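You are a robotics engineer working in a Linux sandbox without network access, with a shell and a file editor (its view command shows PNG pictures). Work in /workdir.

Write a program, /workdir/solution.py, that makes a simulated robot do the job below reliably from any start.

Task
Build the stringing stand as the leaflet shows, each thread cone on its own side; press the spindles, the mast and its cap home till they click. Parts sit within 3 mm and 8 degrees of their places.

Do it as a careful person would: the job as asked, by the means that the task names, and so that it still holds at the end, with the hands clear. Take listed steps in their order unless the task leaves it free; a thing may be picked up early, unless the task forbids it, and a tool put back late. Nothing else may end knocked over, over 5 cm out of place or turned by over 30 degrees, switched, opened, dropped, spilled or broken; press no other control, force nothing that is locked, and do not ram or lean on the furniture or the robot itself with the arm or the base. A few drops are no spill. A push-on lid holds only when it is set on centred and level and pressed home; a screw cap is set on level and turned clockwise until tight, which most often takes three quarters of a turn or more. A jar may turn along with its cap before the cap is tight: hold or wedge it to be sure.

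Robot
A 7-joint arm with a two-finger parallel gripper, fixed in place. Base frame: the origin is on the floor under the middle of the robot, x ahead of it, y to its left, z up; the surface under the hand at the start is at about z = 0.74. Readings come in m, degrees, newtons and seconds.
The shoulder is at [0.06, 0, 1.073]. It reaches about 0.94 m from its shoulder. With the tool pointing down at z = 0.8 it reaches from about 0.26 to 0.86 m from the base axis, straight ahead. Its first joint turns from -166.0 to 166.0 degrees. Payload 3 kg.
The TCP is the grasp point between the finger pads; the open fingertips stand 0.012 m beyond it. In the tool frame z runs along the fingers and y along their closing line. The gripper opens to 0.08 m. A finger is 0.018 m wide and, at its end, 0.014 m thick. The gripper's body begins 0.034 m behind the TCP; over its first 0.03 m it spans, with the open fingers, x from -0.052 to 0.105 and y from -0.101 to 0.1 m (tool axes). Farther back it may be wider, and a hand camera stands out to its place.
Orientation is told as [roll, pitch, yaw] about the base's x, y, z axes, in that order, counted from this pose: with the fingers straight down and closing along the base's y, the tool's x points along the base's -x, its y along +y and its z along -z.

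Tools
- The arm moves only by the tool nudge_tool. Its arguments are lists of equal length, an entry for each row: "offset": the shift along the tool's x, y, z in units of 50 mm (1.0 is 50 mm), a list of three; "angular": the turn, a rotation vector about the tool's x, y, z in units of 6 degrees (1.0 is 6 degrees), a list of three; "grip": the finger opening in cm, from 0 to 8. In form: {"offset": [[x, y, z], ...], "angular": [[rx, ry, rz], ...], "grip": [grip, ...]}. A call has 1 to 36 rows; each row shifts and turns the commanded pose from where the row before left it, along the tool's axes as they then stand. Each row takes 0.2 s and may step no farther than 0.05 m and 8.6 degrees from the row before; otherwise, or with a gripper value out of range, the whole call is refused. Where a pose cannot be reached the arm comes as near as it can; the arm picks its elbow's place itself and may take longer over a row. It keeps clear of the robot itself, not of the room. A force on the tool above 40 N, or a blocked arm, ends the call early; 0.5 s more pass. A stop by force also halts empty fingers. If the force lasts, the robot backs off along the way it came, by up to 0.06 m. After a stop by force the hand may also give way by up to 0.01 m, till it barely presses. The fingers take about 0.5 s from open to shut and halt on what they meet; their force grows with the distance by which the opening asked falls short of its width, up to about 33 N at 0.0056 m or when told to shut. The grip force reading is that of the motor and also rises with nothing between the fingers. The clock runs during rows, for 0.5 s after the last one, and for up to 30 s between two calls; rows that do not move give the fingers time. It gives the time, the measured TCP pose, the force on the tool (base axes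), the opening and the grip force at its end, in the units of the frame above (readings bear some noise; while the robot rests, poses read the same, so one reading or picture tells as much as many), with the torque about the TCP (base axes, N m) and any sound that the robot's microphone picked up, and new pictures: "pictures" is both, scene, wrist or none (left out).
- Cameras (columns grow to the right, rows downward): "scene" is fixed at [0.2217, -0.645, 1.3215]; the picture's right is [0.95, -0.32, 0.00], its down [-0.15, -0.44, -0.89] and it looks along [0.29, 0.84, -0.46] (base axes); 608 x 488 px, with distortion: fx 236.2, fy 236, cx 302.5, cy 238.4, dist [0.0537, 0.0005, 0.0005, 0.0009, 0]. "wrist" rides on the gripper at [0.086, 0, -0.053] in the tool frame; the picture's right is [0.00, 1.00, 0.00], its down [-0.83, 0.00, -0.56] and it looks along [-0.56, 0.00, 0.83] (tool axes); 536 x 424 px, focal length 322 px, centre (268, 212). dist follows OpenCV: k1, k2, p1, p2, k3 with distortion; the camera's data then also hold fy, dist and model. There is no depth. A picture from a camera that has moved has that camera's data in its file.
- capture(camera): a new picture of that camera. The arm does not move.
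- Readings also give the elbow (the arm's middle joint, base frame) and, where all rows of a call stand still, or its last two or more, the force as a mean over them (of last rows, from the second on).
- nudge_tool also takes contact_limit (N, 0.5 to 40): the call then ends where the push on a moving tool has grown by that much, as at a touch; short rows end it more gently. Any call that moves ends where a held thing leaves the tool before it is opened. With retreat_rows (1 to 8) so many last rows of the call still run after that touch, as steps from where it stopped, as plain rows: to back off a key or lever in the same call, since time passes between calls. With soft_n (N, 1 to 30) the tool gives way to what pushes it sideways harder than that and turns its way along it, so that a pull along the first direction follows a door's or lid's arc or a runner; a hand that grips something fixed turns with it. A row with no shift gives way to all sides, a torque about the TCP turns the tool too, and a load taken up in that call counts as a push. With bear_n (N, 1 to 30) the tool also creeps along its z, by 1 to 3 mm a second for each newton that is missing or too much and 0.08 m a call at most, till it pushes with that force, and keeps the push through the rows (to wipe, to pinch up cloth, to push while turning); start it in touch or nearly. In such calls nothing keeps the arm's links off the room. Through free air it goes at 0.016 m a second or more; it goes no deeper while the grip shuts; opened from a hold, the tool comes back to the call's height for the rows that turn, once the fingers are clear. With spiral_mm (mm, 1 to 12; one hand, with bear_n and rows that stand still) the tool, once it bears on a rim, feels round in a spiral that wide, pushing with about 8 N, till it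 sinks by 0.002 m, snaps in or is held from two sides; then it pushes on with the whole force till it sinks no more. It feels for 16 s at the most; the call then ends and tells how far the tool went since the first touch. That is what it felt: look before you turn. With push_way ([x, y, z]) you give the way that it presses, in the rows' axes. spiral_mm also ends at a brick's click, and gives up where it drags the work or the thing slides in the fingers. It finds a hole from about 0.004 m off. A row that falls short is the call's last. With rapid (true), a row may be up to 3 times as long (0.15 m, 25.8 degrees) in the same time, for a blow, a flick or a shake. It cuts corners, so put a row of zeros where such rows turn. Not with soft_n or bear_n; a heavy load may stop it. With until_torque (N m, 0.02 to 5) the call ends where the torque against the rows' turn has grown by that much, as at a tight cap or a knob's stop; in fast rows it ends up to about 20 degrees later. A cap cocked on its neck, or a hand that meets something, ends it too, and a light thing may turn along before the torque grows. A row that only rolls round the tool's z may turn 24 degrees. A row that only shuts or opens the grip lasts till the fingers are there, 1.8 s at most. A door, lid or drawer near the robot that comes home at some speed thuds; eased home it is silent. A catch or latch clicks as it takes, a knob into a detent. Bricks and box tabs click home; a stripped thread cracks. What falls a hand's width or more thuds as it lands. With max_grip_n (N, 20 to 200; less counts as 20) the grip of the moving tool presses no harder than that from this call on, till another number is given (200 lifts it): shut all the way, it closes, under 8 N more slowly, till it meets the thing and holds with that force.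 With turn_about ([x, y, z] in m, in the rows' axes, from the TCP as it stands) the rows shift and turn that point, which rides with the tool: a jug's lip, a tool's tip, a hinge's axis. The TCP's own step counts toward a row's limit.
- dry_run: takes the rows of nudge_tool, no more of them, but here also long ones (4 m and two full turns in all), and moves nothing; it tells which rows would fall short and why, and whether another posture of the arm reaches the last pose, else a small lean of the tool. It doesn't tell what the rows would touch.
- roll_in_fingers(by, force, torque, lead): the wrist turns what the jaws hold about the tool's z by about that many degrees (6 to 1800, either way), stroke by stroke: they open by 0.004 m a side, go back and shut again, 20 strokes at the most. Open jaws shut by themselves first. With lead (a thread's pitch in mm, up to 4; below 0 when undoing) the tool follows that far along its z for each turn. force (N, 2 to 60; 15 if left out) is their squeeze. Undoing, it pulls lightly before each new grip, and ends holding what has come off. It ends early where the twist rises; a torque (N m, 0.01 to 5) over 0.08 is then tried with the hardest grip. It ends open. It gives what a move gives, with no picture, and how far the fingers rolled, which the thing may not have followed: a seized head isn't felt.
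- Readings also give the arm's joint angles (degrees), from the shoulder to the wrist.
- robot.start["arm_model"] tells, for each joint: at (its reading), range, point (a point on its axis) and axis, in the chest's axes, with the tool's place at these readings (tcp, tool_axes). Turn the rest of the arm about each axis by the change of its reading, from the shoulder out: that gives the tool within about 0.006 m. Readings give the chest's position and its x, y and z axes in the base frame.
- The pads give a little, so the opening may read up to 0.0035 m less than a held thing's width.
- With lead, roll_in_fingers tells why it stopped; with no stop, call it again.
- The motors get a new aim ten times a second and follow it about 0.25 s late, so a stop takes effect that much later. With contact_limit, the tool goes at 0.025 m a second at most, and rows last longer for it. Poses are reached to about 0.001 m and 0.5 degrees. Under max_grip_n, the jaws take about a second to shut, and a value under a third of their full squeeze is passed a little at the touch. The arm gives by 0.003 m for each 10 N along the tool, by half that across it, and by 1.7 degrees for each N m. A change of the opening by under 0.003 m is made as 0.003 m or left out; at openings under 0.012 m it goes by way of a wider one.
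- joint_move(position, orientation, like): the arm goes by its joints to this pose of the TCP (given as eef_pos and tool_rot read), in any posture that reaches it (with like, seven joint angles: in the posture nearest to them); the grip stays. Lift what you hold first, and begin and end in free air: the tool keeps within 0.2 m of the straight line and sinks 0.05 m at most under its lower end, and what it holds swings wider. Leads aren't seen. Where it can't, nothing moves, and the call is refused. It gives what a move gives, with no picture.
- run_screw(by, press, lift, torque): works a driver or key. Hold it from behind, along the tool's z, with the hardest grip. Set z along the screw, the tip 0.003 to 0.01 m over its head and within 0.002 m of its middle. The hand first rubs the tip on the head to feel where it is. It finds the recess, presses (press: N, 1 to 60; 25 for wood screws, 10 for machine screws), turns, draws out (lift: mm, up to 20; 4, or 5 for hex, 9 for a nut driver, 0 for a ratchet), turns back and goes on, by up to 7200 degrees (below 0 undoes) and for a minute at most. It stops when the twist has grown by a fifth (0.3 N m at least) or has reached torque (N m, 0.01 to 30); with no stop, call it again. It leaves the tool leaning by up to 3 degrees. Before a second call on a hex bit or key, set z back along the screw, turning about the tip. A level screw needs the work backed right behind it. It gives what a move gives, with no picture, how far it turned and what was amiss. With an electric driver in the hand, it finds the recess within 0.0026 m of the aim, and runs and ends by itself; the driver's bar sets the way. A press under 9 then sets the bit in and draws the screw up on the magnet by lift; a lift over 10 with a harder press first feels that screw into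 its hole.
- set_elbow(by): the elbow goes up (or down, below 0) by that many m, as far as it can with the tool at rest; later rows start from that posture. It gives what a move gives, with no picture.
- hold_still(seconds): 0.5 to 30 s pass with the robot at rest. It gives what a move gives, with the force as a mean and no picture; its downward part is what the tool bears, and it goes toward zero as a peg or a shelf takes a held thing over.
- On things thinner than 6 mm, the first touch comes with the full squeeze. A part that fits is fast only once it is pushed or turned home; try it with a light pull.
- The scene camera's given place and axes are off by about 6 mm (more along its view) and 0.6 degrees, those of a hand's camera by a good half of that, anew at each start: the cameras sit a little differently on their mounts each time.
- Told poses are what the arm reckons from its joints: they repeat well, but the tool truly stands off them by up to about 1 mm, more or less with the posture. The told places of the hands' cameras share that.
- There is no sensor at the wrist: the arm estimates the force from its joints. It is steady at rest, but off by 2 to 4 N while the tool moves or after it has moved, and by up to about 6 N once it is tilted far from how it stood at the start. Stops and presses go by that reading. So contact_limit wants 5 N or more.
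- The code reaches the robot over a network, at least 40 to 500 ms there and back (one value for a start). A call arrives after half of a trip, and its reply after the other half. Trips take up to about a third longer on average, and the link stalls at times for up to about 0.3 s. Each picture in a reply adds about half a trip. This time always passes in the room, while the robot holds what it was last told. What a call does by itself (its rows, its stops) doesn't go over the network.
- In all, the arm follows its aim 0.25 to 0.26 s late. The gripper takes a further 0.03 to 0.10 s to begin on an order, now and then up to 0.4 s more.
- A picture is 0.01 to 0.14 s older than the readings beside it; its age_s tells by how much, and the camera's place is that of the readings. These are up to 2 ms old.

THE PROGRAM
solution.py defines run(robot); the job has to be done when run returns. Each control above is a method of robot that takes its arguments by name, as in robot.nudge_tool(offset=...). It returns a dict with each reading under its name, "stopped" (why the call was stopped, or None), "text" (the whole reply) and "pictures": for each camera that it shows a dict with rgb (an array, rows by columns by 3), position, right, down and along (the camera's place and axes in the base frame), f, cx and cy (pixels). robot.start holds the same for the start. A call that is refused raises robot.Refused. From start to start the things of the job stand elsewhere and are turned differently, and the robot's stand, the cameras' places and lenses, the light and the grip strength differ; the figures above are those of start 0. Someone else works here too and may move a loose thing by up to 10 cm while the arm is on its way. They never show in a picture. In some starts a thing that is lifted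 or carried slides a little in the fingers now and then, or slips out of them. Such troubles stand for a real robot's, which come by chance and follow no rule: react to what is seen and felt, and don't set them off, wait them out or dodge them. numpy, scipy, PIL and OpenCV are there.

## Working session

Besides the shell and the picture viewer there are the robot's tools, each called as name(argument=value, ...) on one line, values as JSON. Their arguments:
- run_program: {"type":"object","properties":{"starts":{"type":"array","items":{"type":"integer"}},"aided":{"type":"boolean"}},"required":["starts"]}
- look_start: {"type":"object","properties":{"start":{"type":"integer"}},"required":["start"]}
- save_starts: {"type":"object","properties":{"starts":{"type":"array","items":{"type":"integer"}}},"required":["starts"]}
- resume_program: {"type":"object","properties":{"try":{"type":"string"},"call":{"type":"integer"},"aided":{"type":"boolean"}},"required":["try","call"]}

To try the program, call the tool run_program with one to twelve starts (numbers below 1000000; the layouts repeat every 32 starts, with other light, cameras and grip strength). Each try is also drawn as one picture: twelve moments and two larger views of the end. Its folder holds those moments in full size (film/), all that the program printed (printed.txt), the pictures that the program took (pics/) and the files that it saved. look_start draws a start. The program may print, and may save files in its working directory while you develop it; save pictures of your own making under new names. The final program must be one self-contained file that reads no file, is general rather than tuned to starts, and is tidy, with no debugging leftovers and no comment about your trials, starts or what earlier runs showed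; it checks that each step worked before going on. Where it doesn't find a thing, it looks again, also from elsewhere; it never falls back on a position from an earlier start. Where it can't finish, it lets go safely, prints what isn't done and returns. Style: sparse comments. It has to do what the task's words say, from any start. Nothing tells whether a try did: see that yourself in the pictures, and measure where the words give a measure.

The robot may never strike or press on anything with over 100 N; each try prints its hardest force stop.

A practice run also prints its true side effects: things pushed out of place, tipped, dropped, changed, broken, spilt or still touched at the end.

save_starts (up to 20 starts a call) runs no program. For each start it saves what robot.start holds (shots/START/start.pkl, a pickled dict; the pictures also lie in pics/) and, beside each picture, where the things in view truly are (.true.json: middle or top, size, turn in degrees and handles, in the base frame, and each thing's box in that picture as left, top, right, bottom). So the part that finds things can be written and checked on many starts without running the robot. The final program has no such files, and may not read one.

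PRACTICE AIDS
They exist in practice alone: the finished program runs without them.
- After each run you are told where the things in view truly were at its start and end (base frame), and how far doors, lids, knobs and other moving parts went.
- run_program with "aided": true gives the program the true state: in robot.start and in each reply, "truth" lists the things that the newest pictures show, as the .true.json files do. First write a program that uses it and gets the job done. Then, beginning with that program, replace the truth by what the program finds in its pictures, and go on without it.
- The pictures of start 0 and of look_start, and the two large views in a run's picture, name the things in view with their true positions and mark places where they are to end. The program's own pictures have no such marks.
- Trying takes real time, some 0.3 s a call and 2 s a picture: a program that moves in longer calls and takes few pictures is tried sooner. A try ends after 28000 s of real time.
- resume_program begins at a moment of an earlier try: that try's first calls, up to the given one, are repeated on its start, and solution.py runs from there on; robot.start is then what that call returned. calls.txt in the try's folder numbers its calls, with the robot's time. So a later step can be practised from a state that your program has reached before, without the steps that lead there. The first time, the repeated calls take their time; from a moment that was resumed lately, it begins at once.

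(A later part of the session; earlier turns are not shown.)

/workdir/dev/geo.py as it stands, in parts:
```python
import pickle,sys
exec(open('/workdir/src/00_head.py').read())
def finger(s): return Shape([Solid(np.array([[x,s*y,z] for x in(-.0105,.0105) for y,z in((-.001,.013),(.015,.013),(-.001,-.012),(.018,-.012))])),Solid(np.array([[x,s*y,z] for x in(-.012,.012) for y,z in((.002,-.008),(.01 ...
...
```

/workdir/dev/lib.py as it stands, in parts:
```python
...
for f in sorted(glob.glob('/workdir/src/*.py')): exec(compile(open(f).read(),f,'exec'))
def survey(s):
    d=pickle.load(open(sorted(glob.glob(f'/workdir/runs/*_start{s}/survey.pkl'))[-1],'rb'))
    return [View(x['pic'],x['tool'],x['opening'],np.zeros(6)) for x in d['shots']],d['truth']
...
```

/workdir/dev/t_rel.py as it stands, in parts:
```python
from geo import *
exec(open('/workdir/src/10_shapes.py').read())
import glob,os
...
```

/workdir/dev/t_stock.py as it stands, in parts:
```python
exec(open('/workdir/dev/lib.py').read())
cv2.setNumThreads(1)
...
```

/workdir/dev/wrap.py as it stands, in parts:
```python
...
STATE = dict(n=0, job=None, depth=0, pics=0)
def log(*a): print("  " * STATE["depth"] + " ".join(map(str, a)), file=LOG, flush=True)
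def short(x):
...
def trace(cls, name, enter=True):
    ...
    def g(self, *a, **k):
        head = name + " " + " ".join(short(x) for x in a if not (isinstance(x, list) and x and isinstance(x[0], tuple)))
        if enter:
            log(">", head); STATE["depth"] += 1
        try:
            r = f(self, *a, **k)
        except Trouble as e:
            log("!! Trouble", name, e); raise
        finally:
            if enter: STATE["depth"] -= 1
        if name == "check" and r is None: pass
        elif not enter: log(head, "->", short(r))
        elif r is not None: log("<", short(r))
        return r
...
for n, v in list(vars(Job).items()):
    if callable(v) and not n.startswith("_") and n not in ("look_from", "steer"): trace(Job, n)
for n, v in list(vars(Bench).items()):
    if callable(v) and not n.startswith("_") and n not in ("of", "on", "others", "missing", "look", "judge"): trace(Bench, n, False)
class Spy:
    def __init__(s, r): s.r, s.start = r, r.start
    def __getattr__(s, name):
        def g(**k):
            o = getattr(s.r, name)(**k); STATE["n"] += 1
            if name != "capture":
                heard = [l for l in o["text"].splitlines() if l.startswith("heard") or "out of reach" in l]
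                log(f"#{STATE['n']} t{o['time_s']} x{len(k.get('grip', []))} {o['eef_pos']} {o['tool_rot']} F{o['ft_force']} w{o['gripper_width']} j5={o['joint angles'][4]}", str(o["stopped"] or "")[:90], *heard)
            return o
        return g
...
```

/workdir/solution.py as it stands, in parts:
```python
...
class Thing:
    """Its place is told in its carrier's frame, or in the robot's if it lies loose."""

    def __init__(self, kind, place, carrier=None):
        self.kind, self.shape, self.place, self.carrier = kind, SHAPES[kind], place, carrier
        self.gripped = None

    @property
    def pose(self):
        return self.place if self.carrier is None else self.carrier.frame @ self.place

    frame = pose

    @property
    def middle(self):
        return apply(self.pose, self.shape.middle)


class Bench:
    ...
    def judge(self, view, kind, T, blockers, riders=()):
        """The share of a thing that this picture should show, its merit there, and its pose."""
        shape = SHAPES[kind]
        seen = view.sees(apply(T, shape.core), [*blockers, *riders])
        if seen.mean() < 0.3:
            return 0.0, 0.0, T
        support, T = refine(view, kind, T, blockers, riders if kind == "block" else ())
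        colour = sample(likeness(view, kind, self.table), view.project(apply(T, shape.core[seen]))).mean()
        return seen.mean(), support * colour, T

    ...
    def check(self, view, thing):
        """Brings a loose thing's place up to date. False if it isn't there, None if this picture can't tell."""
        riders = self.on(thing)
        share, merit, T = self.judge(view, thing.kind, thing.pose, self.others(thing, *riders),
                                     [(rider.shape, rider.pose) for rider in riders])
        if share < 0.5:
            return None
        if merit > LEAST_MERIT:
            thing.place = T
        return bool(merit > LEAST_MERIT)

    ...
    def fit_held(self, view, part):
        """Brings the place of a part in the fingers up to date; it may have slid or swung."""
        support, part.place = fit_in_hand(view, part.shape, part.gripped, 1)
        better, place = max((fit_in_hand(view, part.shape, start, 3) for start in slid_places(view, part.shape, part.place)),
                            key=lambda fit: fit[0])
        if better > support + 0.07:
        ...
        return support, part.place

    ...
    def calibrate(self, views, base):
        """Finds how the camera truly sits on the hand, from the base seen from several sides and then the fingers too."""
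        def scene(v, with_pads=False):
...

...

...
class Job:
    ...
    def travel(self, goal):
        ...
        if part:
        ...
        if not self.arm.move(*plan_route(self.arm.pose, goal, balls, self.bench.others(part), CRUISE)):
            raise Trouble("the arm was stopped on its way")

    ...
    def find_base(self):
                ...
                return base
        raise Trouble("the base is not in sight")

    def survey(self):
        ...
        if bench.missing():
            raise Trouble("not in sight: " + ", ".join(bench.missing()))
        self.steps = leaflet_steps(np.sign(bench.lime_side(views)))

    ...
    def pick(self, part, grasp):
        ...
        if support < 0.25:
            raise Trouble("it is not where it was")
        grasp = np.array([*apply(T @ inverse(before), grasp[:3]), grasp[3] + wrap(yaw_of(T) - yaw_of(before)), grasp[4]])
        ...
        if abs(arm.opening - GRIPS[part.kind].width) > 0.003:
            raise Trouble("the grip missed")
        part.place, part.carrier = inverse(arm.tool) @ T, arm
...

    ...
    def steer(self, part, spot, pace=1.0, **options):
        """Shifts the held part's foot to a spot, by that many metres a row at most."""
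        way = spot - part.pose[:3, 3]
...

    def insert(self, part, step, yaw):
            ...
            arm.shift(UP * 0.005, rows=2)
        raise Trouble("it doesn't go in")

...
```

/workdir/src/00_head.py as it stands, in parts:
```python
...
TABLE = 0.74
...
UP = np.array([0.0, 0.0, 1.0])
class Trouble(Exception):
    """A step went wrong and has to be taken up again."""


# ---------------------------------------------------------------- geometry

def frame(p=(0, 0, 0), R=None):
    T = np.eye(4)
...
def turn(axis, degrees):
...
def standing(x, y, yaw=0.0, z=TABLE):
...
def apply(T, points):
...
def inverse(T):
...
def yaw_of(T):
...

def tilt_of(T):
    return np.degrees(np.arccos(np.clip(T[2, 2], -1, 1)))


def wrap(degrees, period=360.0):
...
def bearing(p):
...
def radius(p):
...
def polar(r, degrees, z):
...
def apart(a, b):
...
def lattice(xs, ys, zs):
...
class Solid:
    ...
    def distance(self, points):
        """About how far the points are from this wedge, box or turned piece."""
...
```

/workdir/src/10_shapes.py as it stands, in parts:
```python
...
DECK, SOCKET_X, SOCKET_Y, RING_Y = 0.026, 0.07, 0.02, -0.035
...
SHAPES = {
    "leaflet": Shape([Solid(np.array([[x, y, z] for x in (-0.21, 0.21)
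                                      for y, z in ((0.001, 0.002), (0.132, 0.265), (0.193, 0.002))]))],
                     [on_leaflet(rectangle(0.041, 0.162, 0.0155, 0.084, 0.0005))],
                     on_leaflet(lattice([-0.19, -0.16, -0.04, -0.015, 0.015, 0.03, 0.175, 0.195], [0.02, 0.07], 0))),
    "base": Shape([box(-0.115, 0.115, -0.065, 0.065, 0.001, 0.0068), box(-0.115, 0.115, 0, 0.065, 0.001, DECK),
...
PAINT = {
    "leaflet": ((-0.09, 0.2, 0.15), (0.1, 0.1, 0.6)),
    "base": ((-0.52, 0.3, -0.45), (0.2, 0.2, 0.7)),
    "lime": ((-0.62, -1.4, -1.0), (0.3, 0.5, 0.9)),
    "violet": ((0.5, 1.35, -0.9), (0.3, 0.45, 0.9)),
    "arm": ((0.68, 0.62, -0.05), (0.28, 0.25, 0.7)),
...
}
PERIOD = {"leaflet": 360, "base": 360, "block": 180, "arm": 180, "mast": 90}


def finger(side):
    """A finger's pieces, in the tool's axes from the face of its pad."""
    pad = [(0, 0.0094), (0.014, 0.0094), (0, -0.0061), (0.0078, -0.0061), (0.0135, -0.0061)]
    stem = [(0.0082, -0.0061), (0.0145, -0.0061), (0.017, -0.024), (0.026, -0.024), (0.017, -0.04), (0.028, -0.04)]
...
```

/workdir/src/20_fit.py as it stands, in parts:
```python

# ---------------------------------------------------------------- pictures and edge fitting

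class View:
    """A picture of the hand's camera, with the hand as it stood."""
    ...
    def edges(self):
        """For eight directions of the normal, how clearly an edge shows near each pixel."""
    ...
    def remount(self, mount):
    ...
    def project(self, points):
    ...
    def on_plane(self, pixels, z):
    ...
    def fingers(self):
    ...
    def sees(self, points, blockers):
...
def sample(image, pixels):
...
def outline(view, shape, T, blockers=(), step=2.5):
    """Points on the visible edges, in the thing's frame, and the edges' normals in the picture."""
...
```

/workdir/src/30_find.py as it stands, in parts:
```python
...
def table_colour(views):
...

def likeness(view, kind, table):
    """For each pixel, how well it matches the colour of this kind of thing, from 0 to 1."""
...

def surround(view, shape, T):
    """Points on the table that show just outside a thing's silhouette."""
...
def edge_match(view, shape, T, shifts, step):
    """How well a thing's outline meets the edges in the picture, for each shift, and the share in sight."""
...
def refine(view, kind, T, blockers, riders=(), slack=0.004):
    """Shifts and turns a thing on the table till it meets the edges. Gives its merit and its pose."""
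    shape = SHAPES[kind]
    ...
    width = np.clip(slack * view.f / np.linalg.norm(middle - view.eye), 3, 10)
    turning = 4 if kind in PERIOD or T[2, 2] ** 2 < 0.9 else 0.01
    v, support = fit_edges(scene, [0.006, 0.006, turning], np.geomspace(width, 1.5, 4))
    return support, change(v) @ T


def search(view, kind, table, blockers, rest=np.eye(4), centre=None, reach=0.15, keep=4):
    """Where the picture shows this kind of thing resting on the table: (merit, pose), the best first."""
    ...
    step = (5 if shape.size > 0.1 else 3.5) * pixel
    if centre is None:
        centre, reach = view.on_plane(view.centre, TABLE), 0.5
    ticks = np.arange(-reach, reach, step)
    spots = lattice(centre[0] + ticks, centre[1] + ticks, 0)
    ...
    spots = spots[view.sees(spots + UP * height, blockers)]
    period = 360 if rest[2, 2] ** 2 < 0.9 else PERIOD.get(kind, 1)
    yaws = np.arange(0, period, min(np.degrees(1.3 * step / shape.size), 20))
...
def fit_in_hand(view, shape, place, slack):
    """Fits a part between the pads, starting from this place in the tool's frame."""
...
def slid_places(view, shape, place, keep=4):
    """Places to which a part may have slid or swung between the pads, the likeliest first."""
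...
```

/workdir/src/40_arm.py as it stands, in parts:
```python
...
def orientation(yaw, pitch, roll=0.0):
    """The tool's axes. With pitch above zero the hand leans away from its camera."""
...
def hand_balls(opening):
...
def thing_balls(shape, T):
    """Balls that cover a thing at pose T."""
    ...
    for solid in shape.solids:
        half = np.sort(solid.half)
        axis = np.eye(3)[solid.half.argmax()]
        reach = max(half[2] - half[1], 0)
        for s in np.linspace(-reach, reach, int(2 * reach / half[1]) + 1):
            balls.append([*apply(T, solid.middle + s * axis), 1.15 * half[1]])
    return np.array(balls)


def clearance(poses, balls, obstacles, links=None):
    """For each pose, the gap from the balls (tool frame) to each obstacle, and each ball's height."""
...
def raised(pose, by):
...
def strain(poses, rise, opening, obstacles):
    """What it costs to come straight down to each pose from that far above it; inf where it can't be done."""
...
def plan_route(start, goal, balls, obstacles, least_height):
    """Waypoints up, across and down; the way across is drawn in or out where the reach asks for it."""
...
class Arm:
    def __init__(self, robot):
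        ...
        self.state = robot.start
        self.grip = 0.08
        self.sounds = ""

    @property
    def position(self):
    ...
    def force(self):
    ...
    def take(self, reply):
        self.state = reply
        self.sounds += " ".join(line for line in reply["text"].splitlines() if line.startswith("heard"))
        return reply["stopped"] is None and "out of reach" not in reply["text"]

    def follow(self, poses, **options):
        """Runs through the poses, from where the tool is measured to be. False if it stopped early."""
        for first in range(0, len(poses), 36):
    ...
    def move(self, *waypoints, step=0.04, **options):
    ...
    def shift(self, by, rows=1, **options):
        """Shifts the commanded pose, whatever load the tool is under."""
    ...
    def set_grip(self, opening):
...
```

View /workdir/tmp/a.png

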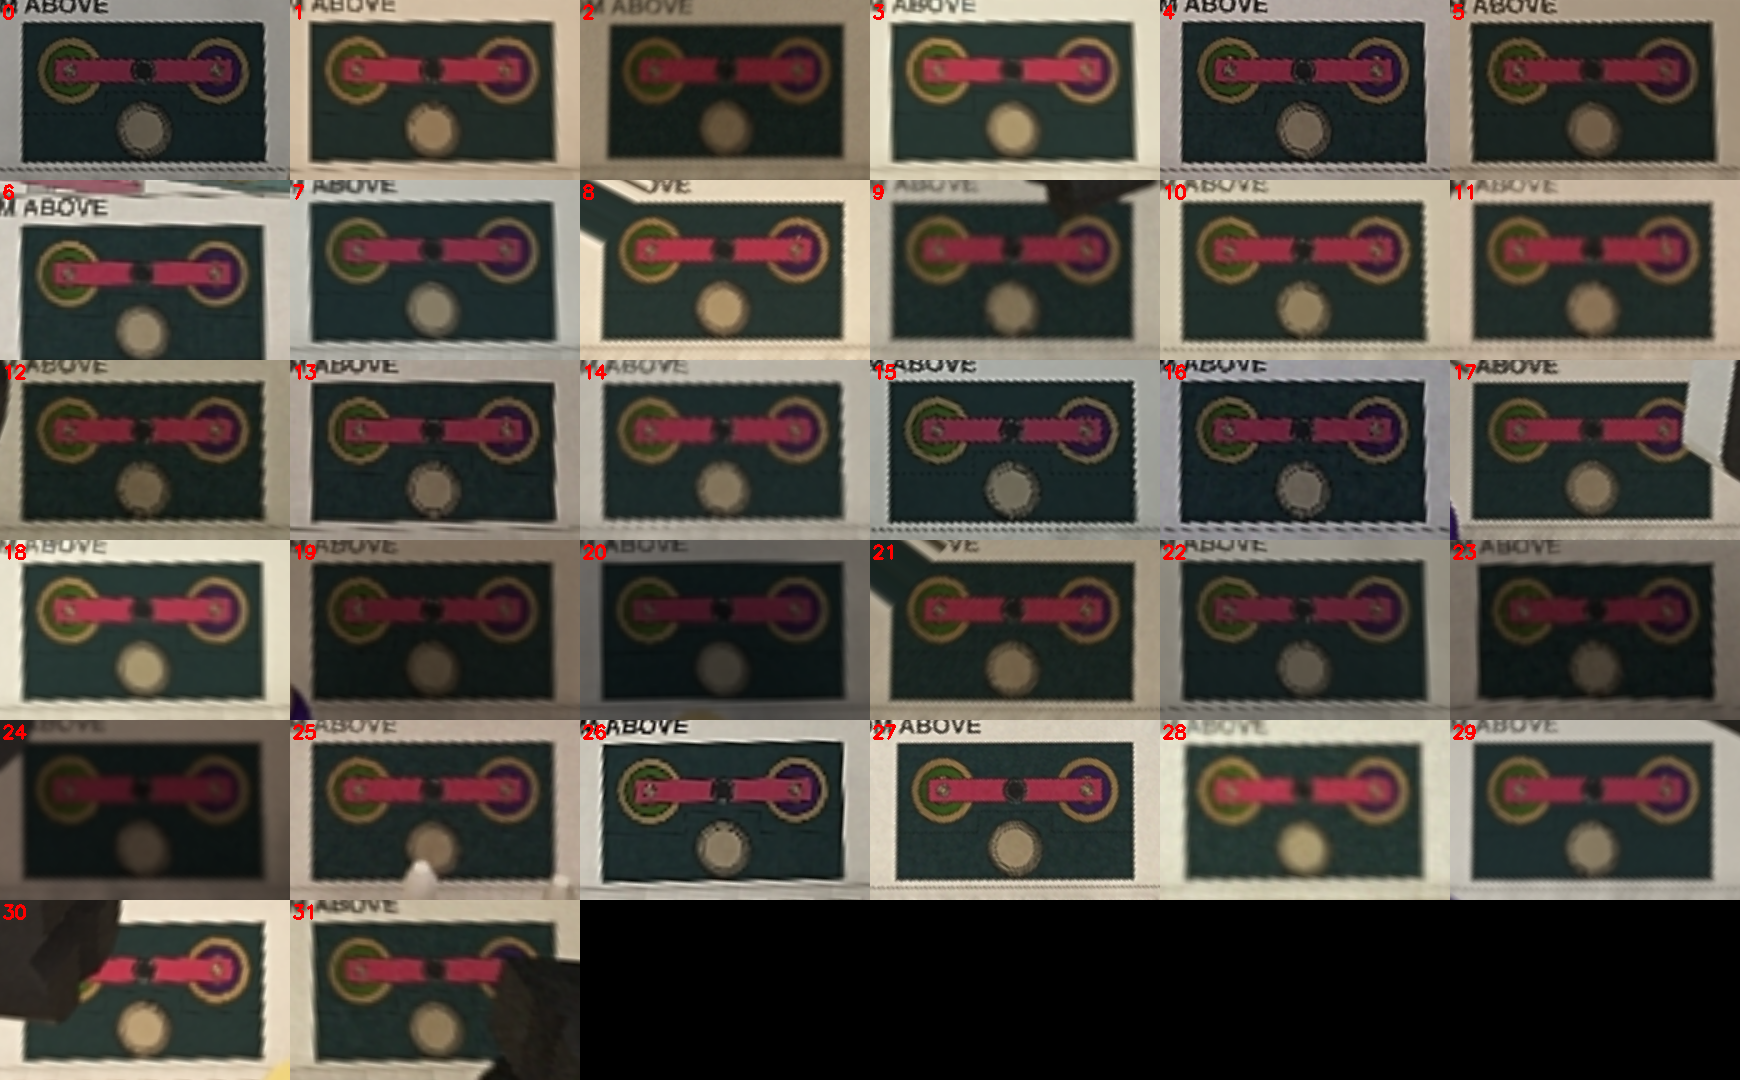

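```bash
cd /workdir && cp -r src tmp/src_018 && python3 - <<'E'
import re
def sub(path, old, new, count=1):
    s=open(path).read(); assert old in s, (path, old); open(path,'w').write(s.replace(old,new,count))

sub('src/10_shapes.py','''PERIOD = {"leaflet": 360, "base": 360, "block": 180, "arm": 180, "mast": 90}
''','''PERIOD = {"leaflet": 360, "base": 360, "block": 180, "arm": 180, "mast": 90}

# How a part lies once it has fallen over.
FALLEN = {"spindle": [frame((-0.05, 0, 0.0066), turn("y", 90))], "mast": [frame((-0.1, 0, 0.0073), turn("y", 90))],
          "lime": [frame((-0.055, 0, 0.0316), turn("y", 94.9))], "violet": [frame((-0.055, 0, 0.0316), turn("y", 94.9))]}
''')
sub('src/00_head.py','''def tilt_of(T):
    return np.degrees(np.arccos(np.clip(T[2, 2], -1, 1)))
''','''def upright(T):
    return T[2, 2] > 0.95
''')

s=open('src/30_find.py').read()
i=s.index('def likeness'); j=s.index('def surround')
s=s[:i]+'''def likeness(level, kind):
    """How well log colours, told against the table's, match this kind of thing, from 0 to 1."""
    mean, width = np.array(PAINT[kind], np.float32)
    colour = np.stack([level[..., 0] - level[..., 1], level[..., 2] - level[..., 1], level.mean(-1)], -1)
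    return np.exp(-0.5 * (((colour - mean) / width) ** 2).sum(-1)).astype(np.float32)


'''+s[j:]
s=s.replace('likeness(view, kind, table)','likeness(view.level - table, kind)')
s=s.replace('''    turning = 4 if kind in PERIOD or T[2, 2] ** 2 < 0.9 else 0.01
    v, support = fit_edges(scene, [0.006, 0.006, turning], np.geomspace(width, 1.5, 4))
''','''    turning = 4 if kind in PERIOD or abs(T[2, 2]) < 0.95 else 0.01
    v, support = fit_edges(scene, [1.5 * slack, 1.5 * slack, turning], np.geomspace(width, 1.5, 4))
''').replace('Shifts and turns a thing on the table till it meets the edges. Gives its merit and its pose.','Shifts and turns a thing on the table till it meets the edges. Gives the support and the pose.')
s=s.replace('def search(view, kind, table, blockers, rest=np.eye(4), centre=None, reach=0.15, keep=4):','def search(view, kind, table, blockers, rest, centre=None, keep=4):')
s=s.replace('''    if centre is None:
        centre, reach = view.on_plane(view.centre, TABLE), 0.5
''','''    centre, reach = (view.on_plane(view.centre, TABLE), 0.5) if centre is None else (centre, 0.15)
''').replace('period = 360 if rest[2, 2] ** 2 < 0.9 else','period = 360 if abs(rest[2, 2]) < 0.95 else')
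open('src/30_find.py','w').write(s)

sub('src/40_arm.py','''        half = np.sort(solid.half)
        axis = np.eye(3)[solid.half.argmax()]
        reach = max(half[2] - half[1], 0)
        for s in np.linspace(-reach, reach, int(2 * reach / half[1]) + 1):
            balls.append([*apply(T, solid.middle + s * axis), 1.15 * half[1]])
    return np.array(balls)
''','''        size = max(solid.half.min(), min(np.median(solid.half), 0.012))
        spans = np.maximum(solid.half - size, 0)
        centres = solid.middle + lattice(*[np.linspace(-span, span, int(np.ceil(1.5 * span / size - 0.2)) + 1) for span in spans])
        balls += [[*centre, 1.15 * size] for centre in apply(T, centres)]
    return np.array(balls)


def room_around(shape, T, obstacles):
    """The least distance from a thing at pose T to the obstacles."""
    def one_way(a, A, b, B):
        points = apply(inverse(B) @ A, np.vstack([a.points, a.core]))
        return min(solid.distance(points).min() for solid in b.solids)

    return min(min(one_way(shape, T, *other), one_way(*other, shape, T)) for other in obstacles)
''')
sub('src/40_arm.py','''        self.grip = 0.08
        self.sounds = ""
''','''        self.grip = 0.08
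        self.least_opening = 0.0
        self.sounds = ""
''')
sub('src/40_arm.py','''line.startswith("heard"))
''','''line.startswith("heard"))
        if self.opening < self.least_opening:
            self.least_opening = 0.0
            raise Slipped("it slipped in the fingers")
''')
sub('src/00_head.py','''    """A step went wrong and has to be taken up again."""
''','''    """A step went wrong and has to be taken up again."""


class Slipped(Trouble):
    """The fingers have lost their hold."""
''')
E
cat > src/50_bench.py <<'E'


# ---------------------------------------------------------------- what stands where

WANTED = {"leaflet": 1, "base": 1, "lime": 1, "violet": 1, "arm": 1, "seat": 2, "block": 1, "cap": 1, "cup": 1}
LEAST_MERIT = 0.15
IN_BLOCK = [("spindle", frame((-0.055, 0, 0.013))), ("spindle", frame((0, 0, 0.013))), ("mast", frame((0.055, 0, 0.011)))]


class Thing:
    """Its place is told in its carrier's frame, or in the robot's if it lies loose."""

    def __init__(self, kind, place, carrier=None):
        self.kind, self.shape, self.place, self.carrier = kind, SHAPES[kind], place, carrier
        self.gripped = None
        self.fell = False

    @property
    def pose(self):
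        return self.place if self.carrier is None else self.carrier.frame @ self.place

    frame = pose

    @property
    def middle(self):
        return apply(self.pose, self.shape.middle)


def models(things):
    return [(thing.shape, thing.pose) for thing in things]


class Bench:
    def __init__(self, arm):
        self.arm = arm
        self.things = []
        self.mount = np.zeros(6)
        self.table = None

    def of(self, kind):
        return [thing for thing in self.things if thing.kind == kind]

    def on(self, carrier):
        return [thing for thing in self.things if thing.carrier is carrier]

    def others(self, *but):
        return models(thing for thing in self.things if thing not in but)

    def missing(self):
        return [kind for kind, count in WANTED.items() if len(self.of(kind)) < count]

    def look(self):
        picture = self.arm.robot.capture(camera="wrist")["pictures"]["wrist"]
        return View(picture, self.arm.tool, self.arm.opening, self.mount)

    def judge(self, view, kind, T, blockers, riders=()):
        """The share of a thing that this picture should show, its merit there, and its pose."""
        shape = SHAPES[kind]
        seen = view.sees(apply(T, shape.core), [*blockers, *riders])
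        if seen.mean() < 0.3:
            return 0.0, 0.0, T
        support, T = refine(view, kind, T, blockers, riders)
        inner = sample(view.level, view.project(apply(T, shape.core[seen])))
        around = np.median(sample(view.level, view.project(surround(view, shape, T))), 0)
        return seen.mean(), support * max(likeness(inner - table, kind).mean() for table in (self.table, around)), T

    def locate(self, views, kind, blockers, rests=(np.eye(4),), centre=None, riders=()):
        """The pose that these pictures agree on best, or None. Riders are told in the thing's frame."""
        found = [f for view in views for rest in rests for f in search(view, kind, self.table, blockers, rest, centre)]
        found = [(merit, T) for merit, T in sorted(found, key=lambda f: -f[0]) if merit > 0.08 and not any(
            min(s.distance(apply(inverse(U) @ T, SHAPES[kind].core)).min() for s in shape.solids) < 0.003
            for shape, U in blockers)]
        best = (LEAST_MERIT, None)
        for merit, T in found[:6]:
            for T in [T, T @ frame(R=turn("z", 180))] if riders else [T]:
                carried = [(shape, T @ place) for shape, place in riders]
                shares, merits, poses = zip(*[self.judge(view, kind, T, blockers, carried) for view in views])
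                weights = np.square(shares)
                agreed = np.sqrt(merit * np.dot(weights, merits) / (weights.sum() + 0.2))
                if agreed > best[0]:
                    best = (agreed, poses[np.argmax(weights * merits)])
        return best[1]

    def take_stock(self, views):
        for kind in self.missing():
            riders = [(SHAPES[rider], place) for rider, place in IN_BLOCK] if kind == "block" else ()
            while kind in self.missing() and (T := self.locate(views, kind, self.others(), riders=riders)) is not None:
                thing = Thing(kind, T)
                self.things += [thing] + [Thing(rider, place, thing) for rider, place in IN_BLOCK if riders]

    def check(self, view, thing):
        """Brings a loose thing's place up to date. False if it isn't there, None if this picture can't tell."""
        riders = self.on(thing)
        share, merit, T = self.judge(view, thing.kind, thing.pose, self.others(thing, *riders), models(riders))
        if share < 0.5:
            return None
        if merit > LEAST_MERIT:
            thing.place = T
        return bool(merit > LEAST_MERIT)

    def find_again(self, view, thing, nearby):
        riders = self.on(thing)
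        rests = [np.eye(4)] * (thing.kind in WANTED) + FALLEN.get(thing.kind, []) * thing.fell
        T = self.locate([view], thing.kind, self.others(thing, *riders), rests, thing.middle if nearby else None,
                        [(rider.shape, rider.place) for rider in riders])
        if T is not None:
            thing.place = T
        return T is not None

    def calibrate(self, views, base):
        """Finds how the camera truly sits on the hand, from the base seen from several sides and then the fingers too."""
        def scene(v, with_pads=False):
            for view in views:
                view.remount(v[3:])
            pads = [pad for view in views for pad in view.pads()] if with_pads else []
            return [(view, SHAPES["base"], base @ standing(*v[:3], 0), []) for view in views] + pads

        spread = [0.01, 0.01, 2] + [0.004] * 6
        v = fit_edges(scene, spread, (12, 9, 6, 4, 2.5, 1.5))[0]
        v, support = fit_edges(lambda v: scene(v, True), spread, (7, 5, 3, 2, 1.5, 1.5), start=v)
        if support > 0.45:
            self.mount = v[3:]
        return support > 0.45

    def fit_base(self, view):
        """The base's pose in a near picture, with its height left a little free, or None if it isn't there."""
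        base = self.of("base")[0]
        riders = self.on(base)
        rest = self.others(base, *riders)

        def scene(v):
            T = base.place @ standing(*v)
            members = [(base.shape, T)] + [(rider.shape, T @ rider.place) for rider in riders]
            return [(view, shape, U, members + rest) for shape, U in members]

        v, support = fit_edges(scene, [0.003, 0.003, 1, 0.001], (8, 5, 3, 2, 1.5))
        return base.place @ standing(*v) if support > 0.33 else None

    def fit_near(self, view, thing):
        """Where a near picture shows a thing, within some millimetres of its known place."""
        ticks = np.linspace(-0.008, 0.008, 17)
        shifts = lattice(ticks, ticks, 0)
        best = shifts[edge_match(view, thing.shape, thing.pose, shifts, 4)[0].argmax()]
        fits = [refine(view, thing.kind, frame(shift) @ thing.pose, self.others(thing), slack=0.002) for shift in (0 * UP, best)]
        return max(fits, key=lambda fit: fit[0])

    def fit_held(self, view, part):
        """Brings the place of a part in the fingers up to date; it may have slid or swung."""
        support, part.place = fit_in_hand(view, part.shape, part.gripped, 1)
        better, place = max((fit_in_hand(view, part.shape, start, 3) for start in slid_places(view, part.shape, part.place)),
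                            key=lambda fit: fit[0])
        if better > support + 0.07:
            support, part.place, part.gripped = better, place, place
        return support
E
cat > src/60_plan.py <<'E'


# ---------------------------------------------------------------- choosing grips

# The width between the pads, the height of the grip, and how far the fingertips keep above the foot.
Grip = namedtuple("Grip", "width height toe")
GRIPS = {"spindle": Grip(0.013, 0.079, 0), "mast": Grip(0.0148, 0.17, 0), "seat": Grip(0.056, 0.005, 0.002),
         "lime": Grip(0.046, 0.091, 0), "violet": Grip(0.046, 0.091, 0), "arm": Grip(0.022, 0.006, 0.002),
         "cap": Grip(0.024, 0.009, 0.004), "cup": Grip(0.051, 0.02, 0.0115), "base": Grip(0.065, 0.02, 0.017)}
PITCHES = np.arange(-35, 56, 5.0)
HOVER = 0.03

# A part's place on the base, how far above it the part enters, where it is let go, and whether it clicks.
Step = namedtuple("Step", "name kind place entry drop clicks")


def on_deck(side, z):
    return frame((side * SOCKET_X, SOCKET_Y, z))


# The leaflet's steps. Seen from the cup's side, the lime cone stands on the left.
SIDES = (("lime", -1), ("violet", 1))
STEPS = ([Step(f"spindle for the {cone} cone", "spindle", on_deck(side, 0.011), 0.015, 0, True) for cone, side in SIDES]
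         + [Step(f"seat for the {cone} cone", "seat", on_deck(side, DECK), 0.086, 0.043, False) for cone, side in SIDES]
         + [Step(f"{cone} cone", cone, on_deck(side, 0.037), 0.075, 0, False) for cone, side in SIDES]
         + [Step("mast", "mast", on_deck(0, 0.009), 0.017, 0, True),
            Step("guide arm", "arm", on_deck(0, 0.187), 0.021, 0, False),
            Step("mast cap", "cap", on_deck(0, 0.199), 0.009, 0, True),
            Step("bead cup", "cup", frame((0, RING_Y, 0.006)), 0.0093, 0, False)])


def stand_at(T, steps):
    return [(SHAPES["base"], T)] + [(SHAPES[step.kind], T @ step.place) for step in steps]


def tool_at(pose):
    return frame(pose[:3], orientation(pose[3], pose[4]))


def yaws_near(point, yaw, period):
    """The yaws within the wrist's range that suit a thing of this period, or any round thing."""
    if period is None:
        yaw, period = bearing(point), 6
    yaws = yaw + period * np.arange(-720 // period, 720 // period)
    return yaws[np.abs(yaws - bearing(point) - 45) < 175]


def rise_over(thing):
    """How far the hand rises from its grip till the fingertips are well over the thing."""
    return apply(thing.pose, thing.shape.points)[:, 2].max() - grip_point(thing.kind, thing.pose)[2] + 0.03


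def grip_point(kind, T, along=0.0):
    return apply(T, (along, 0.0325 * (kind == "base"), GRIPS[kind].height))


def held_by(tool, kind, T):
    """A thing's place in the tool's frame once the pads have centred it, and the opening that passes it."""
    place = inverse(tool) @ T
    aside = grip_point(kind, place)[1]
    return frame((0, -aside, 0)) @ place, min(GRIPS[kind].width + 0.022 + 2 * abs(aside), 0.08)


def grasps(thing, pitch, along=0.0, aside=0.0):
    """The poses with this pitch in which the hand can close on a thing."""
    T, angle = thing.pose, np.radians(pitch)
    point = grip_point(thing.kind, T, along) + aside * T[:3, 1]
    if upright(T):
        floor, yaw, period = T[2, 3] + GRIPS[thing.kind].toe, yaw_of(T), PERIOD.get(thing.kind)
    else:
        floor, yaw, period = TABLE + 0.001, np.degrees(np.arctan2(T[1, 2], T[0, 2])), 180
    point[2] = max(point[2], floor + 0.012 * np.cos(angle) + 0.0095 * abs(np.sin(angle)))
    return np.array([[*point, yaw, pitch] for yaw in yaws_near(point, yaw, period and min(period, 180))])


def placing(held, target, yaw):
    """The pose with this yaw that brings a part, held thus in the tool's frame, upright to the target."""
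    pitch = np.degrees(np.arctan2(held[0, 2], -held[2, 2]))
    return np.array([*(target[:3, 3] - orientation(yaw, pitch) @ held[:3, 3]), yaw, pitch])


def aligned_yaw(held, target):
    return yaw_of(target) - yaw_of(tool_at(placing(held, target, 0)) @ held)


def awkwardness(poses):
    return ((poses[:, 3] - bearing(poses) - 20) / 150) ** 2 + ((poses[:, 4] - 15) / 25) ** 2


def best_placing(kind, held, target, rise, obstacles):
    """The cost and the pose in which a held part is best brought to the target."""
    yaws = yaws_near(target[:3, 3], aligned_yaw(held, target), PERIOD.get(kind))
    poses = np.array([placing(held, target, yaw) for yaw in yaws])
    if len(poses) == 0 or not -50 < poses[0, 4] < 62:
        return np.inf, None
    costs = strain(poses, rise, min(GRIPS[kind].width + 0.012, 0.08), obstacles) + awkwardness(poses)
    return costs.min(), poses[costs.argmin()]


def grasp_options(thing, obstacles, anywhere=False):
    """Yields the cost and the pose of the best grasps for each pitch."""
    body = hand_balls(0.08)
    body = body[body[:, 2] < -0.03]
    spots = [(0, 0)]
    if thing.kind == "arm":
        # Next to an obstacle the hand stands aside, and one finger draws the bar in.
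        spots = [(along, aside) for along in ((0, -0.06, 0.06) if anywhere else (0,)) for aside in (0, -0.024, 0.024)]
    for pitch in sorted(PITCHES, key=lambda pitch: abs(pitch - 15)):
        for along, aside in spots:
            poses = grasps(thing, pitch, along, aside)
            opening = held_by(tool_at(poses[0]), thing.kind, thing.pose)[1]
            costs = strain(poses, rise_over(thing), opening, obstacles) + awkwardness(poses) + 200 * (abs(along) + abs(aside))
            costs[clearance(poses, body, models([thing]))[0].min(1) < 0.001] = np.inf
            groups = [np.arange(len(poses))] if upright(thing.pose) else np.arange(len(poses))[:, None]
            for best in (group[costs[group].argmin()] for group in groups):
                if costs[best] < np.inf:
                    yield costs[best], poses[best]


def best_transfer(thing, options, target, rise, obstacles):
    """Of these grasps the one from which a thing is best brought to the target, after its cost."""
    best = (np.inf, None)
    for cost, grasp in sorted(options, key=lambda option: option[0]):
        if cost < best[0]:
            cost += best_placing(thing.kind, held_by(tool_at(grasp), thing.kind, thing.pose)[0], target, rise, obstacles)[0]
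            if cost < best[0]:
                best = (cost, grasp)
    return best


def cup_reaches(base, obstacles):
    """Whether the hand gets at the cup's ring once the stand is built at this pose."""
    cup, step = Thing("cup", standing(0.5, 0)), STEPS[-1]
    obstacles = obstacles + stand_at(base, STEPS[:-1])
    holds = (held_by(tool_at(grasps(cup, pitch)[0]), "cup", cup.pose)[0] for pitch in (-20, 55, -25, -15, -30, 50))
    return any(best_placing("cup", held, base @ step.place, step.entry + HOVER, obstacles)[0] < 21 for held in holds)
E
cat > src/70_job.py <<'E'


# ---------------------------------------------------------------- the job

CRUISE = 0.135
ATTEMPTS = 5
# Offsets along and across the camera's line of sight at which a part is tried in turn.
PECKS = 0.0012 * np.array([(0, 0), (0, 0), (1, 0), (-1, 0), (0, 1), (0, -1), (2, 0), (-2, 0),
                           (1, 1), (-1, -1), (1, -1), (-1, 1), (3, 0), (-3, 0)])


def overlook(r, degrees, z=1.15, pitch=15, yaw=0):
    return np.array([*polar(r, degrees, z), degrees + yaw, pitch])


def lookouts(point):
    """Poses from which the camera sees a spot, from three sides."""
    r = np.clip(radius(point), 0.48, 0.68)
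    return [overlook(r - 0.06, bearing(point), 1.13)] + [overlook(r, bearing(point), 1.1, 15, yaw) for yaw in (80, -60)]


def sweep(middle):
    """Poses from which the camera sees the table; the first three cover most of it."""
    return [overlook(0.48, middle + by) for by in (-27, 27, 0)] + [
        overlook(r, middle + by, 1.12, pitch)
        for r, by, pitch in ((0.42, 0, 25), (0.42, 30, 25), (0.42, -25, 25), (0.66, -20, 10), (0.66, 20, 10), (0.5, 45, 15))]


class Job:
    def __init__(self, robot):
        self.arm = Arm(robot)
        self.bench = Bench(self.arm)
        self.mounted = {}
        self.faults = {step.name: "not begun" for step in STEPS}
        self.taken_from = None

    @property
    def held(self):
        return next(iter(self.bench.on(self.arm)), None)

    @property
    def base(self):
        return self.bench.of("base")[0]

    # ---- moving and looking

    def travel(self, goal):
        arm, part = self.arm, self.held
        balls = hand_balls(max(arm.opening, arm.grip))
        if part:
            balls = np.vstack([balls, thing_balls(part.shape, part.place)])
        height = 0 if part and part.kind == "base" else CRUISE
        route = plan_route(arm.pose, goal, balls, self.bench.others(part), height)
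        gently = np.clip(route[-2][2] - goal[2], 0, 0.05) * (goal[2] < 1.04 and apart(route[-2], goal) < 0.001)
        if not arm.move(*route[:-1], raised(goal, gently)) or gently and not arm.move(goal, step=0.005, contact_limit=8):
            raise Trouble("the arm was stopped on its way")

    def views_from(self, poses):
        """Yields a picture from each of the poses that the arm can get to."""
        for pose in poses:
            try:
                self.travel(pose)
            except Slipped:
                raise
            except Trouble:
                continue
            yield self.bench.look()

    def survey(self):
        """Finds the base, gauges the camera on it, and finds the other things."""
        bench, here = self.bench, bearing(self.arm.position)
        scouting = [overlook(0.5, here)] + [overlook(0.5, here, pitch=5, yaw=yaw) for yaw in (65, -65)]
        scouting += [overlook(r, here + by) for r, by in ((0.44, 0), (0.46, 25), (0.46, -25), (0.64, 0))]
        for glimpse in self.views_from(2 * scouting):
            bench.things, bench.table = [], table_colour([glimpse])
            base = bench.locate([glimpse], "base", [])
            if base is None:
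                continue
            poses = sweep(bearing(base[:3, 3]))
            views = list(self.views_from(poses[:3]))
            bench.table = table_colour([glimpse, *views])
            base = bench.locate(views, "base", [])
            if base is None:
                continue
            r = np.clip(radius(base[:3, 3]), 0.5, 0.66)
            close = self.views_from(overlook(r + out, bearing(base[:3, 3]), 1.05, pitch, yaw)
                                    for out, pitch, yaw in ((-0.02, 20, 0), (0, 20, 85), (0.04, 12, 165)))
            if not bench.calibrate([views[-1], *close], base):
                continue
            for view in views:
                view.remount(bench.mount)
            bench.take_stock(views)
            further = self.views_from(poses[3:] + poses[:3])
            while bench.missing() and (view := next(further, None)):
                bench.take_stock([view])
            if bench.missing():
                raise Trouble("not in sight: " + ", ".join(bench.missing()))
            return
        raise Trouble("the base is not in sight")

    def review(self, thing):
        """Looks at a loose thing and its neighbours; if it is gone, looks round about and then all over the table."""
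        bench = self.bench
        poses = lookouts(thing.middle) + sweep(bearing(self.base.middle))
        for count, view in enumerate(self.views_from(poses)):
            for other in bench.on(None):
                if other is not thing and bench.check(view, other) is False:
                    bench.find_again(view, other, nearby=True)
            if not thing.fell and bench.check(view, thing) or bench.find_again(view, thing, nearby=count == 0):
                return
            if thing.fell and bench.check(view, thing):
                return
        raise Trouble(f"the {thing.kind} is not to be seen")

    # ---- taking and putting down

    def pick(self, part, grasp):
        arm, bench, before, rise = self.arm, self.bench, part.pose, rise_over(part)
        arm.grip = held_by(tool_at(grasp), part.kind, before)[1]
        self.travel(raised(grasp, rise))
        support, T = bench.fit_near(bench.look(), part)
        if support < 0.25:
            raise Trouble("it is not where it was")
        change = T @ inverse(before)
        grasp = np.array([*apply(change, grasp[:3]), grasp[3] + yaw_of(change), grasp[4]])
        arm.move(raised(grasp, rise - 0.012), raised(grasp, 0.002), step=0.005, contact_limit=6)
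        if arm.position[2] > grasp[2] + 0.005:
            raise Trouble("the fingers met something")
        arm.shift(grasp[:3] - arm.position)
        arm.set_grip(0)
        if abs(arm.opening - GRIPS[part.kind].width) > 0.003:
            raise Trouble("the grip missed")
        self.taken_from = (part.place, part.carrier, T)
        part.gripped = part.place = held_by(arm.tool, part.kind, T)[0]
        part.carrier, part.fell, arm.least_opening = arm, False, arm.opening - 0.004
        arm.shift(UP * (0.008 if part.kind == "base" else 0.03), rows=4)

    def release(self, part, place, carrier):
        arm = self.arm
        arm.least_opening = 0.0
        arm.set_grip(GRIPS[part.kind].width + 0.012)
        part.place, part.carrier = place, carrier
        arm.move(raised(arm.pose, rise_over(part)), step=0.01)

    def free_spots(self, part):
        """Yields poses at which a part would stand clear and within easy reach, the nearest first."""
        bench = self.bench
        others = bench.others(part)
        if part.kind == "base":
            lasting = models(bench.of("leaflet") + bench.of("block"))
            ticks = np.arange(-0.18, 0.181, 0.02)
            for x, y, yaw in sorted(lattice(ticks, ticks, (0, -20, 20, -45, 45)), key=lambda v: np.linalg.norm(v * [1, 1, 0.002])):
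                T = standing(part.pose[0, 3] + x, part.pose[1, 3] + y, yaw_of(part.pose) + yaw)
                if 0.4 < radius(T[:3, 3]) < 0.7 and room_around(part.shape, T, others) > 0.015 and cup_reaches(T, lasting):
                    yield T
            return
        others += stand_at(self.base.pose, STEPS)
        spots = lattice(np.arange(0.4, 0.67, 0.04), bearing(self.base.middle) + np.arange(-28, 29, 4), 0)
        spots = [standing(*polar(*spot)[:2], spot[1]) for spot in spots]
        rooms = [room_around(part.shape, T, others) for T in spots]
        for room, T in sorted(zip(rooms, spots), key=lambda s: apart(s[1][:3, 3], part.middle) - 10 * min(s[0], 0.11)):
            if room > 0.02:
                yield T

    def put_down(self, part, spots=None):
        """Stands a held part on the table, or back in the block."""
        arm, bench = self.arm, self.bench
        bench.fit_held(bench.look(), part)
        if part.kind not in WANTED:
            block = bench.of("block")[0]
            spots = [block.pose @ place for kind, place in IN_BLOCK if kind == part.kind
                     and all(apart(place[:3, 3], rider.place[:3, 3]) > 0.01 for rider in bench.on(block))]
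        rise = 0.008 if part.kind == "base" else HOVER
        for T in spots or self.free_spots(part):
            cost, pose = best_placing(part.kind, part.place, T, rise_over(part), bench.others(part))
            if cost < np.inf:
                self.travel(raised(pose, rise))
                arm.move(raised(pose, -0.004), step=0.002, contact_limit=6)
                return self.release(part, T, None)
        raise Trouble("no room to put it down")

    def relay(self, part):
        """Moves a part to where the hand gets at it well. False if the hand can't take it as things stand."""
        others = self.bench.others(part)
        options = list(grasp_options(part, others, anywhere=True))
        for T in self.free_spots(part) if options else ():
            cost, grasp = best_transfer(part, options, T, HOVER, others)
            if cost < np.inf:
                self.pick(part, grasp)
                self.put_down(part, [T])
                return True
        return False

    def make_room(self, step):
        """Moves early what the growing stand would put out of reach."""
        bench, base = self.bench, self.base
        lasting = models(bench.of("leaflet") + bench.of("block"))
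        if not bench.on(base) and not cup_reaches(base.pose, lasting):
            self.review(base)
            if self.relay(base):
                self.review(base)
        for index, later in enumerate(STEPS):
            for part in bench.of(later.kind) if later.name in self.faults and later.kind != step.kind else ():
                if part.carrier is None and not any(grasp_options(part, lasting + stand_at(base.pose, STEPS[:index]))):
                    if any(grasp_options(part, bench.others(part), anywhere=True)):
                        self.review(part)
                        self.relay(part)

    def choose(self, step):
        """The part for a step and the grasp that gets it there, or None for the grasp."""
        target = frame(UP * step.drop) @ self.base.pose @ step.place
        plans = []
        for part in self.bench.of(step.kind):
            if part.carrier is not self.base:
                others = self.bench.others(part)
                cost, grasp = best_transfer(part, grasp_options(part, others), target, step.entry - step.drop + HOVER, others)
                plans.append((cost, part, grasp))
        return min(plans, key=lambda plan: (not plan[1].fell, plan[0]))[1:]

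    def fetch(self, step):
        self.make_room(step)
        for _ in range(3):
            part = self.choose(step)[0]
            self.review(part.carrier or part)
            part, grasp = self.choose(step)
            if grasp is not None:
                self.pick(part, grasp)
                return part
            if not self.relay(part):
                break
        raise Trouble("the hand can't get at it")

    # ---- mounting

    def sight(self, part, step):
        """Measures the part in the fingers and its place on the base in one picture. Gives that place."""
        bench, base = self.bench, self.base
        view = bench.look()
        bench.fit_held(view, part)
        T = bench.fit_base(view)
        if T is None:
            raise Trouble("the base is not where it was")
        base.place = standing(*T[:2, 3], yaw_of(T))
        target = base.pose @ step.place
        for host in bench.on(base):
            if host.kind in ("spindle", "mast") and apart(host.place[:3, 3], step.place[:3, 3]) < 0.01:
                support, found = refine(view, host.kind, T @ host.place, bench.others(host), slack=0.001)
                if support > 0.3:
                    target[:2, 3] = found[:2, 3]
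        return target

    def steer(self, part, spot, pace=1.0, **options):
        """Shifts the held part's foot to a spot, by that many metres a row at most."""
        way = spot - part.pose[:3, 3]
        return self.arm.shift(way, rows=int(np.linalg.norm(way) / pace) + 1, **options)

    def line_up(self, part, step):
        """Brings the held part upright just over its place."""
        arm, rise = self.arm, step.entry - step.drop + HOVER
        target = self.base.pose @ step.place
        for _ in range(2):
            cost, pose = best_placing(part.kind, part.place, frame(UP * step.drop) @ target, rise, self.bench.others(part))
            if cost == np.inf:
                raise Awry("it can't be brought there as it is held")
            self.travel(raised(pose, rise))
            target = self.sight(part, step)
            if abs(placing(part.place, target, 0)[4] - pose[4]) < 4:
                break
        yaw = pose[3] + (wrap(aligned_yaw(part.place, target) - pose[3], PERIOD[part.kind]) if part.kind in PERIOD else 0)
        arm.move(raised(placing(part.place, target, yaw), step.entry + 0.01), step=0.005, contact_limit=6)
        self.steer(part, target[:3, 3] + UP * (step.entry + 0.005))

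    def insert(self, part, step):
        last = step.drop + 0.0015 * step.clicks
        for peck in PECKS:
            spot = self.sight(part, step)[:3, 3] + turn("z", self.arm.pose[3])[:, :2] @ peck
            height = part.pose[2, 3] - spot[2]
            for _ in range(3):
                if apart(part.pose[:3, 3], spot) > 0.0004:
                    height = max(height - 0.001, step.entry + 0.002)
                    self.steer(part, spot + UP * height)
            halfway = max(step.entry - 0.006, last)
            if self.steer(part, spot + UP * halfway, 0.0015, contact_limit=5):
                self.steer(part, spot + UP * last, 0.003, contact_limit=6)
            height = part.pose[2, 3] - spot[2]
            if height < last + min((step.entry - last) / 2, 0.006):
                return
            self.arm.shift(UP * max(step.entry + 0.005 - height, 0.005), rows=3)
        raise Awry("it doesn't go in")

    def press(self):
        """Presses the held part down till it clicks, with a fresh grip if it slides in the fingers."""
        arm, top = self.arm, self.arm.position[2]
        for _ in range(3):
            while "snap" not in arm.sounds and arm.force[2] < 33 and arm.position[2] > top - 0.008:
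                if not arm.shift(-UP * 0.002, rows=2):
                    break
            arm.shift(UP * 0.0004 * max(arm.force[2], 0))
            if "snap" in arm.sounds:
                return True
            arm.set_grip(arm.opening + 0.006)
            arm.move(np.array([*arm.position[:2], top, *arm.pose[3:]]))
            arm.set_grip(0)
        return False

    def shows(self, view, part):
        """Whether a picture shows a mounted part at its place; None if it can't tell."""
        others = self.bench.others(part)
        if len(outline(view, part.shape, part.pose, others)[0]) < 25:
            return None
        support, T = refine(view, part.kind, part.pose, others, slack=0.002)
        return bool(support > 0.2 and apart(T[:3, 3], part.pose[:3, 3]) < 0.005)

    def mount(self, step):
        bench = self.bench
        if self.held:
            self.review(self.base)
        part = self.held or self.fetch(step)
        self.line_up(part, step)
        self.arm.sounds = ""
        self.insert(part, step)
        clicked = not step.clicks or self.press()
        self.release(part, step.place, self.base)
        if not self.shows(bench.look(), part) and not any(self.shows(view, part) for view in self.views_from(lookouts(part.middle))):
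            part.place, part.carrier, part.fell = standing(*part.pose[:2, 3]), None, True
            raise Trouble("it is not at its place")
        self.mounted[step.name] = part
        self.faults.pop(step.name)
        if not clicked:
            self.faults[step.name] = "no click was heard"

    def recover(self, trouble):
        """Gets the hand clear after a trouble; a part that is still held well may stay in it."""
        arm, part = self.arm, self.held
        if part and isinstance(trouble, Slipped) and arm.opening < 0.004:
            T = self.taken_from[2]
            part.place = T if apart(T[:3, 3], part.pose[:3, 3]) < 0.02 else standing(*part.middle[:2], yaw_of(part.pose))
            part.carrier, part.fell = None, True
        elif not part and arm.grip == 0:
            arm.set_grip(arm.opening + 0.015)
        arm.move(raised(arm.pose, np.clip(TABLE + 0.3 - arm.pose[2], 0, 0.05)), step=0.01)
        if self.held and isinstance(trouble, (Slipped, Awry)):
            self.put_down(part)

    def carry_out(self, step):
        trouble = None
        for _ in range(ATTEMPTS):
            try:
                if trouble:
                    self.recover(trouble)
                return self.mount(step)
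            except Trouble as new:
                trouble = new
                self.faults[step.name] = str(trouble)
        raise trouble

    def inspect(self):
        """Looks the stand over from several sides till each part has been seen at its place."""
        unseen = {name: part for name, part in self.mounted.items() if part.kind != "spindle"}
        r, degrees = np.clip(radius(self.base.middle), 0.48, 0.68), bearing(self.base.middle)
        poses = [overlook(r - 0.03, degrees, 1.1, -5, yaw) for yaw in (0, 80, 160, -70)] + lookouts(self.base.middle)
        for view in self.views_from(poses):
            self.bench.check(view, self.base)
            unseen = {name: part for name, part in unseen.items() if not self.shows(view, part)}
            if not unseen:
                break
        self.faults.update({name: "not seen at its place in the end" for name in unseen})

    def stand_back(self):
        """Puts down whatever is still held and takes the hand up."""
        arm = self.arm
        arm.least_opening = 0.0
        if self.held:
            try:
                self.put_down(self.held)
            except Trouble:
                arm.move(raised(arm.pose, TABLE + 0.015 - arm.pose[2]), step=0.005, contact_limit=6)
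                arm.set_grip(arm.opening + 0.015)
        if arm.pose[2] < 1.05:
            arm.move(raised(arm.pose, 1.05 - arm.pose[2]), step=0.02, contact_limit=10)


def run(robot):
    job = Job(robot)
    try:
        job.survey()
        for step in STEPS:
            job.carry_out(step)
        job.inspect()
    except (Trouble, robot.Refused) as trouble:
        print("Stopped:", trouble)
        job.stand_back()
    for name, fault in job.faults.items():
        print(f"Not done: {name} ({fault})")
    if not job.faults:
        print("The stand is built.")
E
python3 - <<'E'
def sub(path, old, new, count=1):
    s=open(path).read(); assert old in s, (path, old); open(path,'w').write(s.replace(old,new,count))
sub('/workdir/src/00_head.py','''    """The fingers have lost their hold."""
''','''    """The fingers have lost their hold."""


class Awry(Trouble):
    """A part has to be put down and taken anew."""
''')
s=open('/workdir/dev/wrap.py').read()
s=s.replace("def log(*a)","def tilt_of(T): return np.degrees(np.arccos(np.clip(T[2, 2], -1, 1)))\ndef log(*a)")
s=s.replace('''n not in ("look_from", "steer"): trace(Job, n)''','''n not in ("views_from", "steer", "free_spots"): trace(Job, n, n not in ("shows", "choose"))''')
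s=s.replace("s.r, s.start = r, r.start","s.r, s.start, s.Refused = r, r.start, r.Refused")
s=s.replace("j5={o['joint angles'][4]}","j3={o['joint angles'][2]} j5={o['joint angles'][4]}")
s=s.replace('''            log("!! Trouble", name, e); raise''','''            if not getattr(e, "told", 0): log("!! Trouble", name, e); print(f"#{STATE['n']} {name}: {e}"); e.told = 1
            raise''')
s=s.replace('''        if name == "check" and r is None: pass''','''        if name == "check" and r is not False: pass''')
s=s.replace("class Spy:",'''_fe = fit_edges
def fit_edges(*a, **k):
    r = _fe(*a, **k); STATE["support"] = r[1]; return r
class Spy:''').replace('log(head, "->", short(r))','log(head, "->", short(r), "s%.2f" % STATE.get("support", 0))')
open('/workdir/dev/wrap.py','w').write(s)
s=open('/workdir/dev/lib.py').read()
s=s.replace("def survey(s):","def tilt_of(T): return np.degrees(np.arccos(np.clip(T[2, 2], -1, 1)))\ndef survey(s):")
open('/workdir/dev/lib.py','w').write(s)
E
cat mk.sh; sed -n 1,200p dev/t_stock.py
```

```text
cd /workdir; cat src/*.py "$@" > solution.py; python3 -c "import ast;ast.parse(open('/workdir/solution.py').read())"
exec(open('/workdir/dev/lib.py').read())
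cv2.setNumThreads(1)
for s in map(int,sys.argv[1:]):
    V,tr=survey(s); th=true_things(tr); t0=time.time()
    b=Bench(None); b.table=table_colour(V[:1])
    m,B=b.locate(V[:1],'base',[])
    if B is None: m,B=b.locate(V[2:3],'base',[]); print('  base not in first view')
    sup=b.calibrate([V[2],*V[4:]],B)
    for v in V: v.remount(b.mount)
    b.table=table_colour(V[:4]); t1=time.time()
    b.take_stock(V[1:4])
    txt=''
    for t in b.things:
        if t.carrier is not None: continue
        c=[(apart(t.pose[:3,3],U[:3,3]),abs(wrap(yaw_of(t.pose)-yaw_of(U),360 if t.kind=='block' else PERIOD.get(t.kind,.001)))) for k,U in th if k==t.kind]
        e=min(c) if c else (0,0)
        txt+=f" {t.kind[:4]} {t.merit:.2f}"[:-3]+f"{t.merit:.2f}"[1:]+(f"!!{e[0]*1e3:.0f}mm,{e[1]:.0f}" if e[0]>.006 or e[1]>3 else '')
    print(s,f'{t1-t0:.0f}+{time.time()-t1:.0f}s cal {sup:.2f}',txt,'MISSING' if b.missing() else '',*b.missing(),'side %.0f'%b.lime_side(V[1:4]) if b.of('leaflet') else '',np.round(b.of('block')[0].ends,1) if b.of('block') else '',flush=True)
    pickle.dump(([(t.kind,t.pose) for t in b.things],th),open(f'/workdir/tmp/world{s%32}.pkl','wb'))
```

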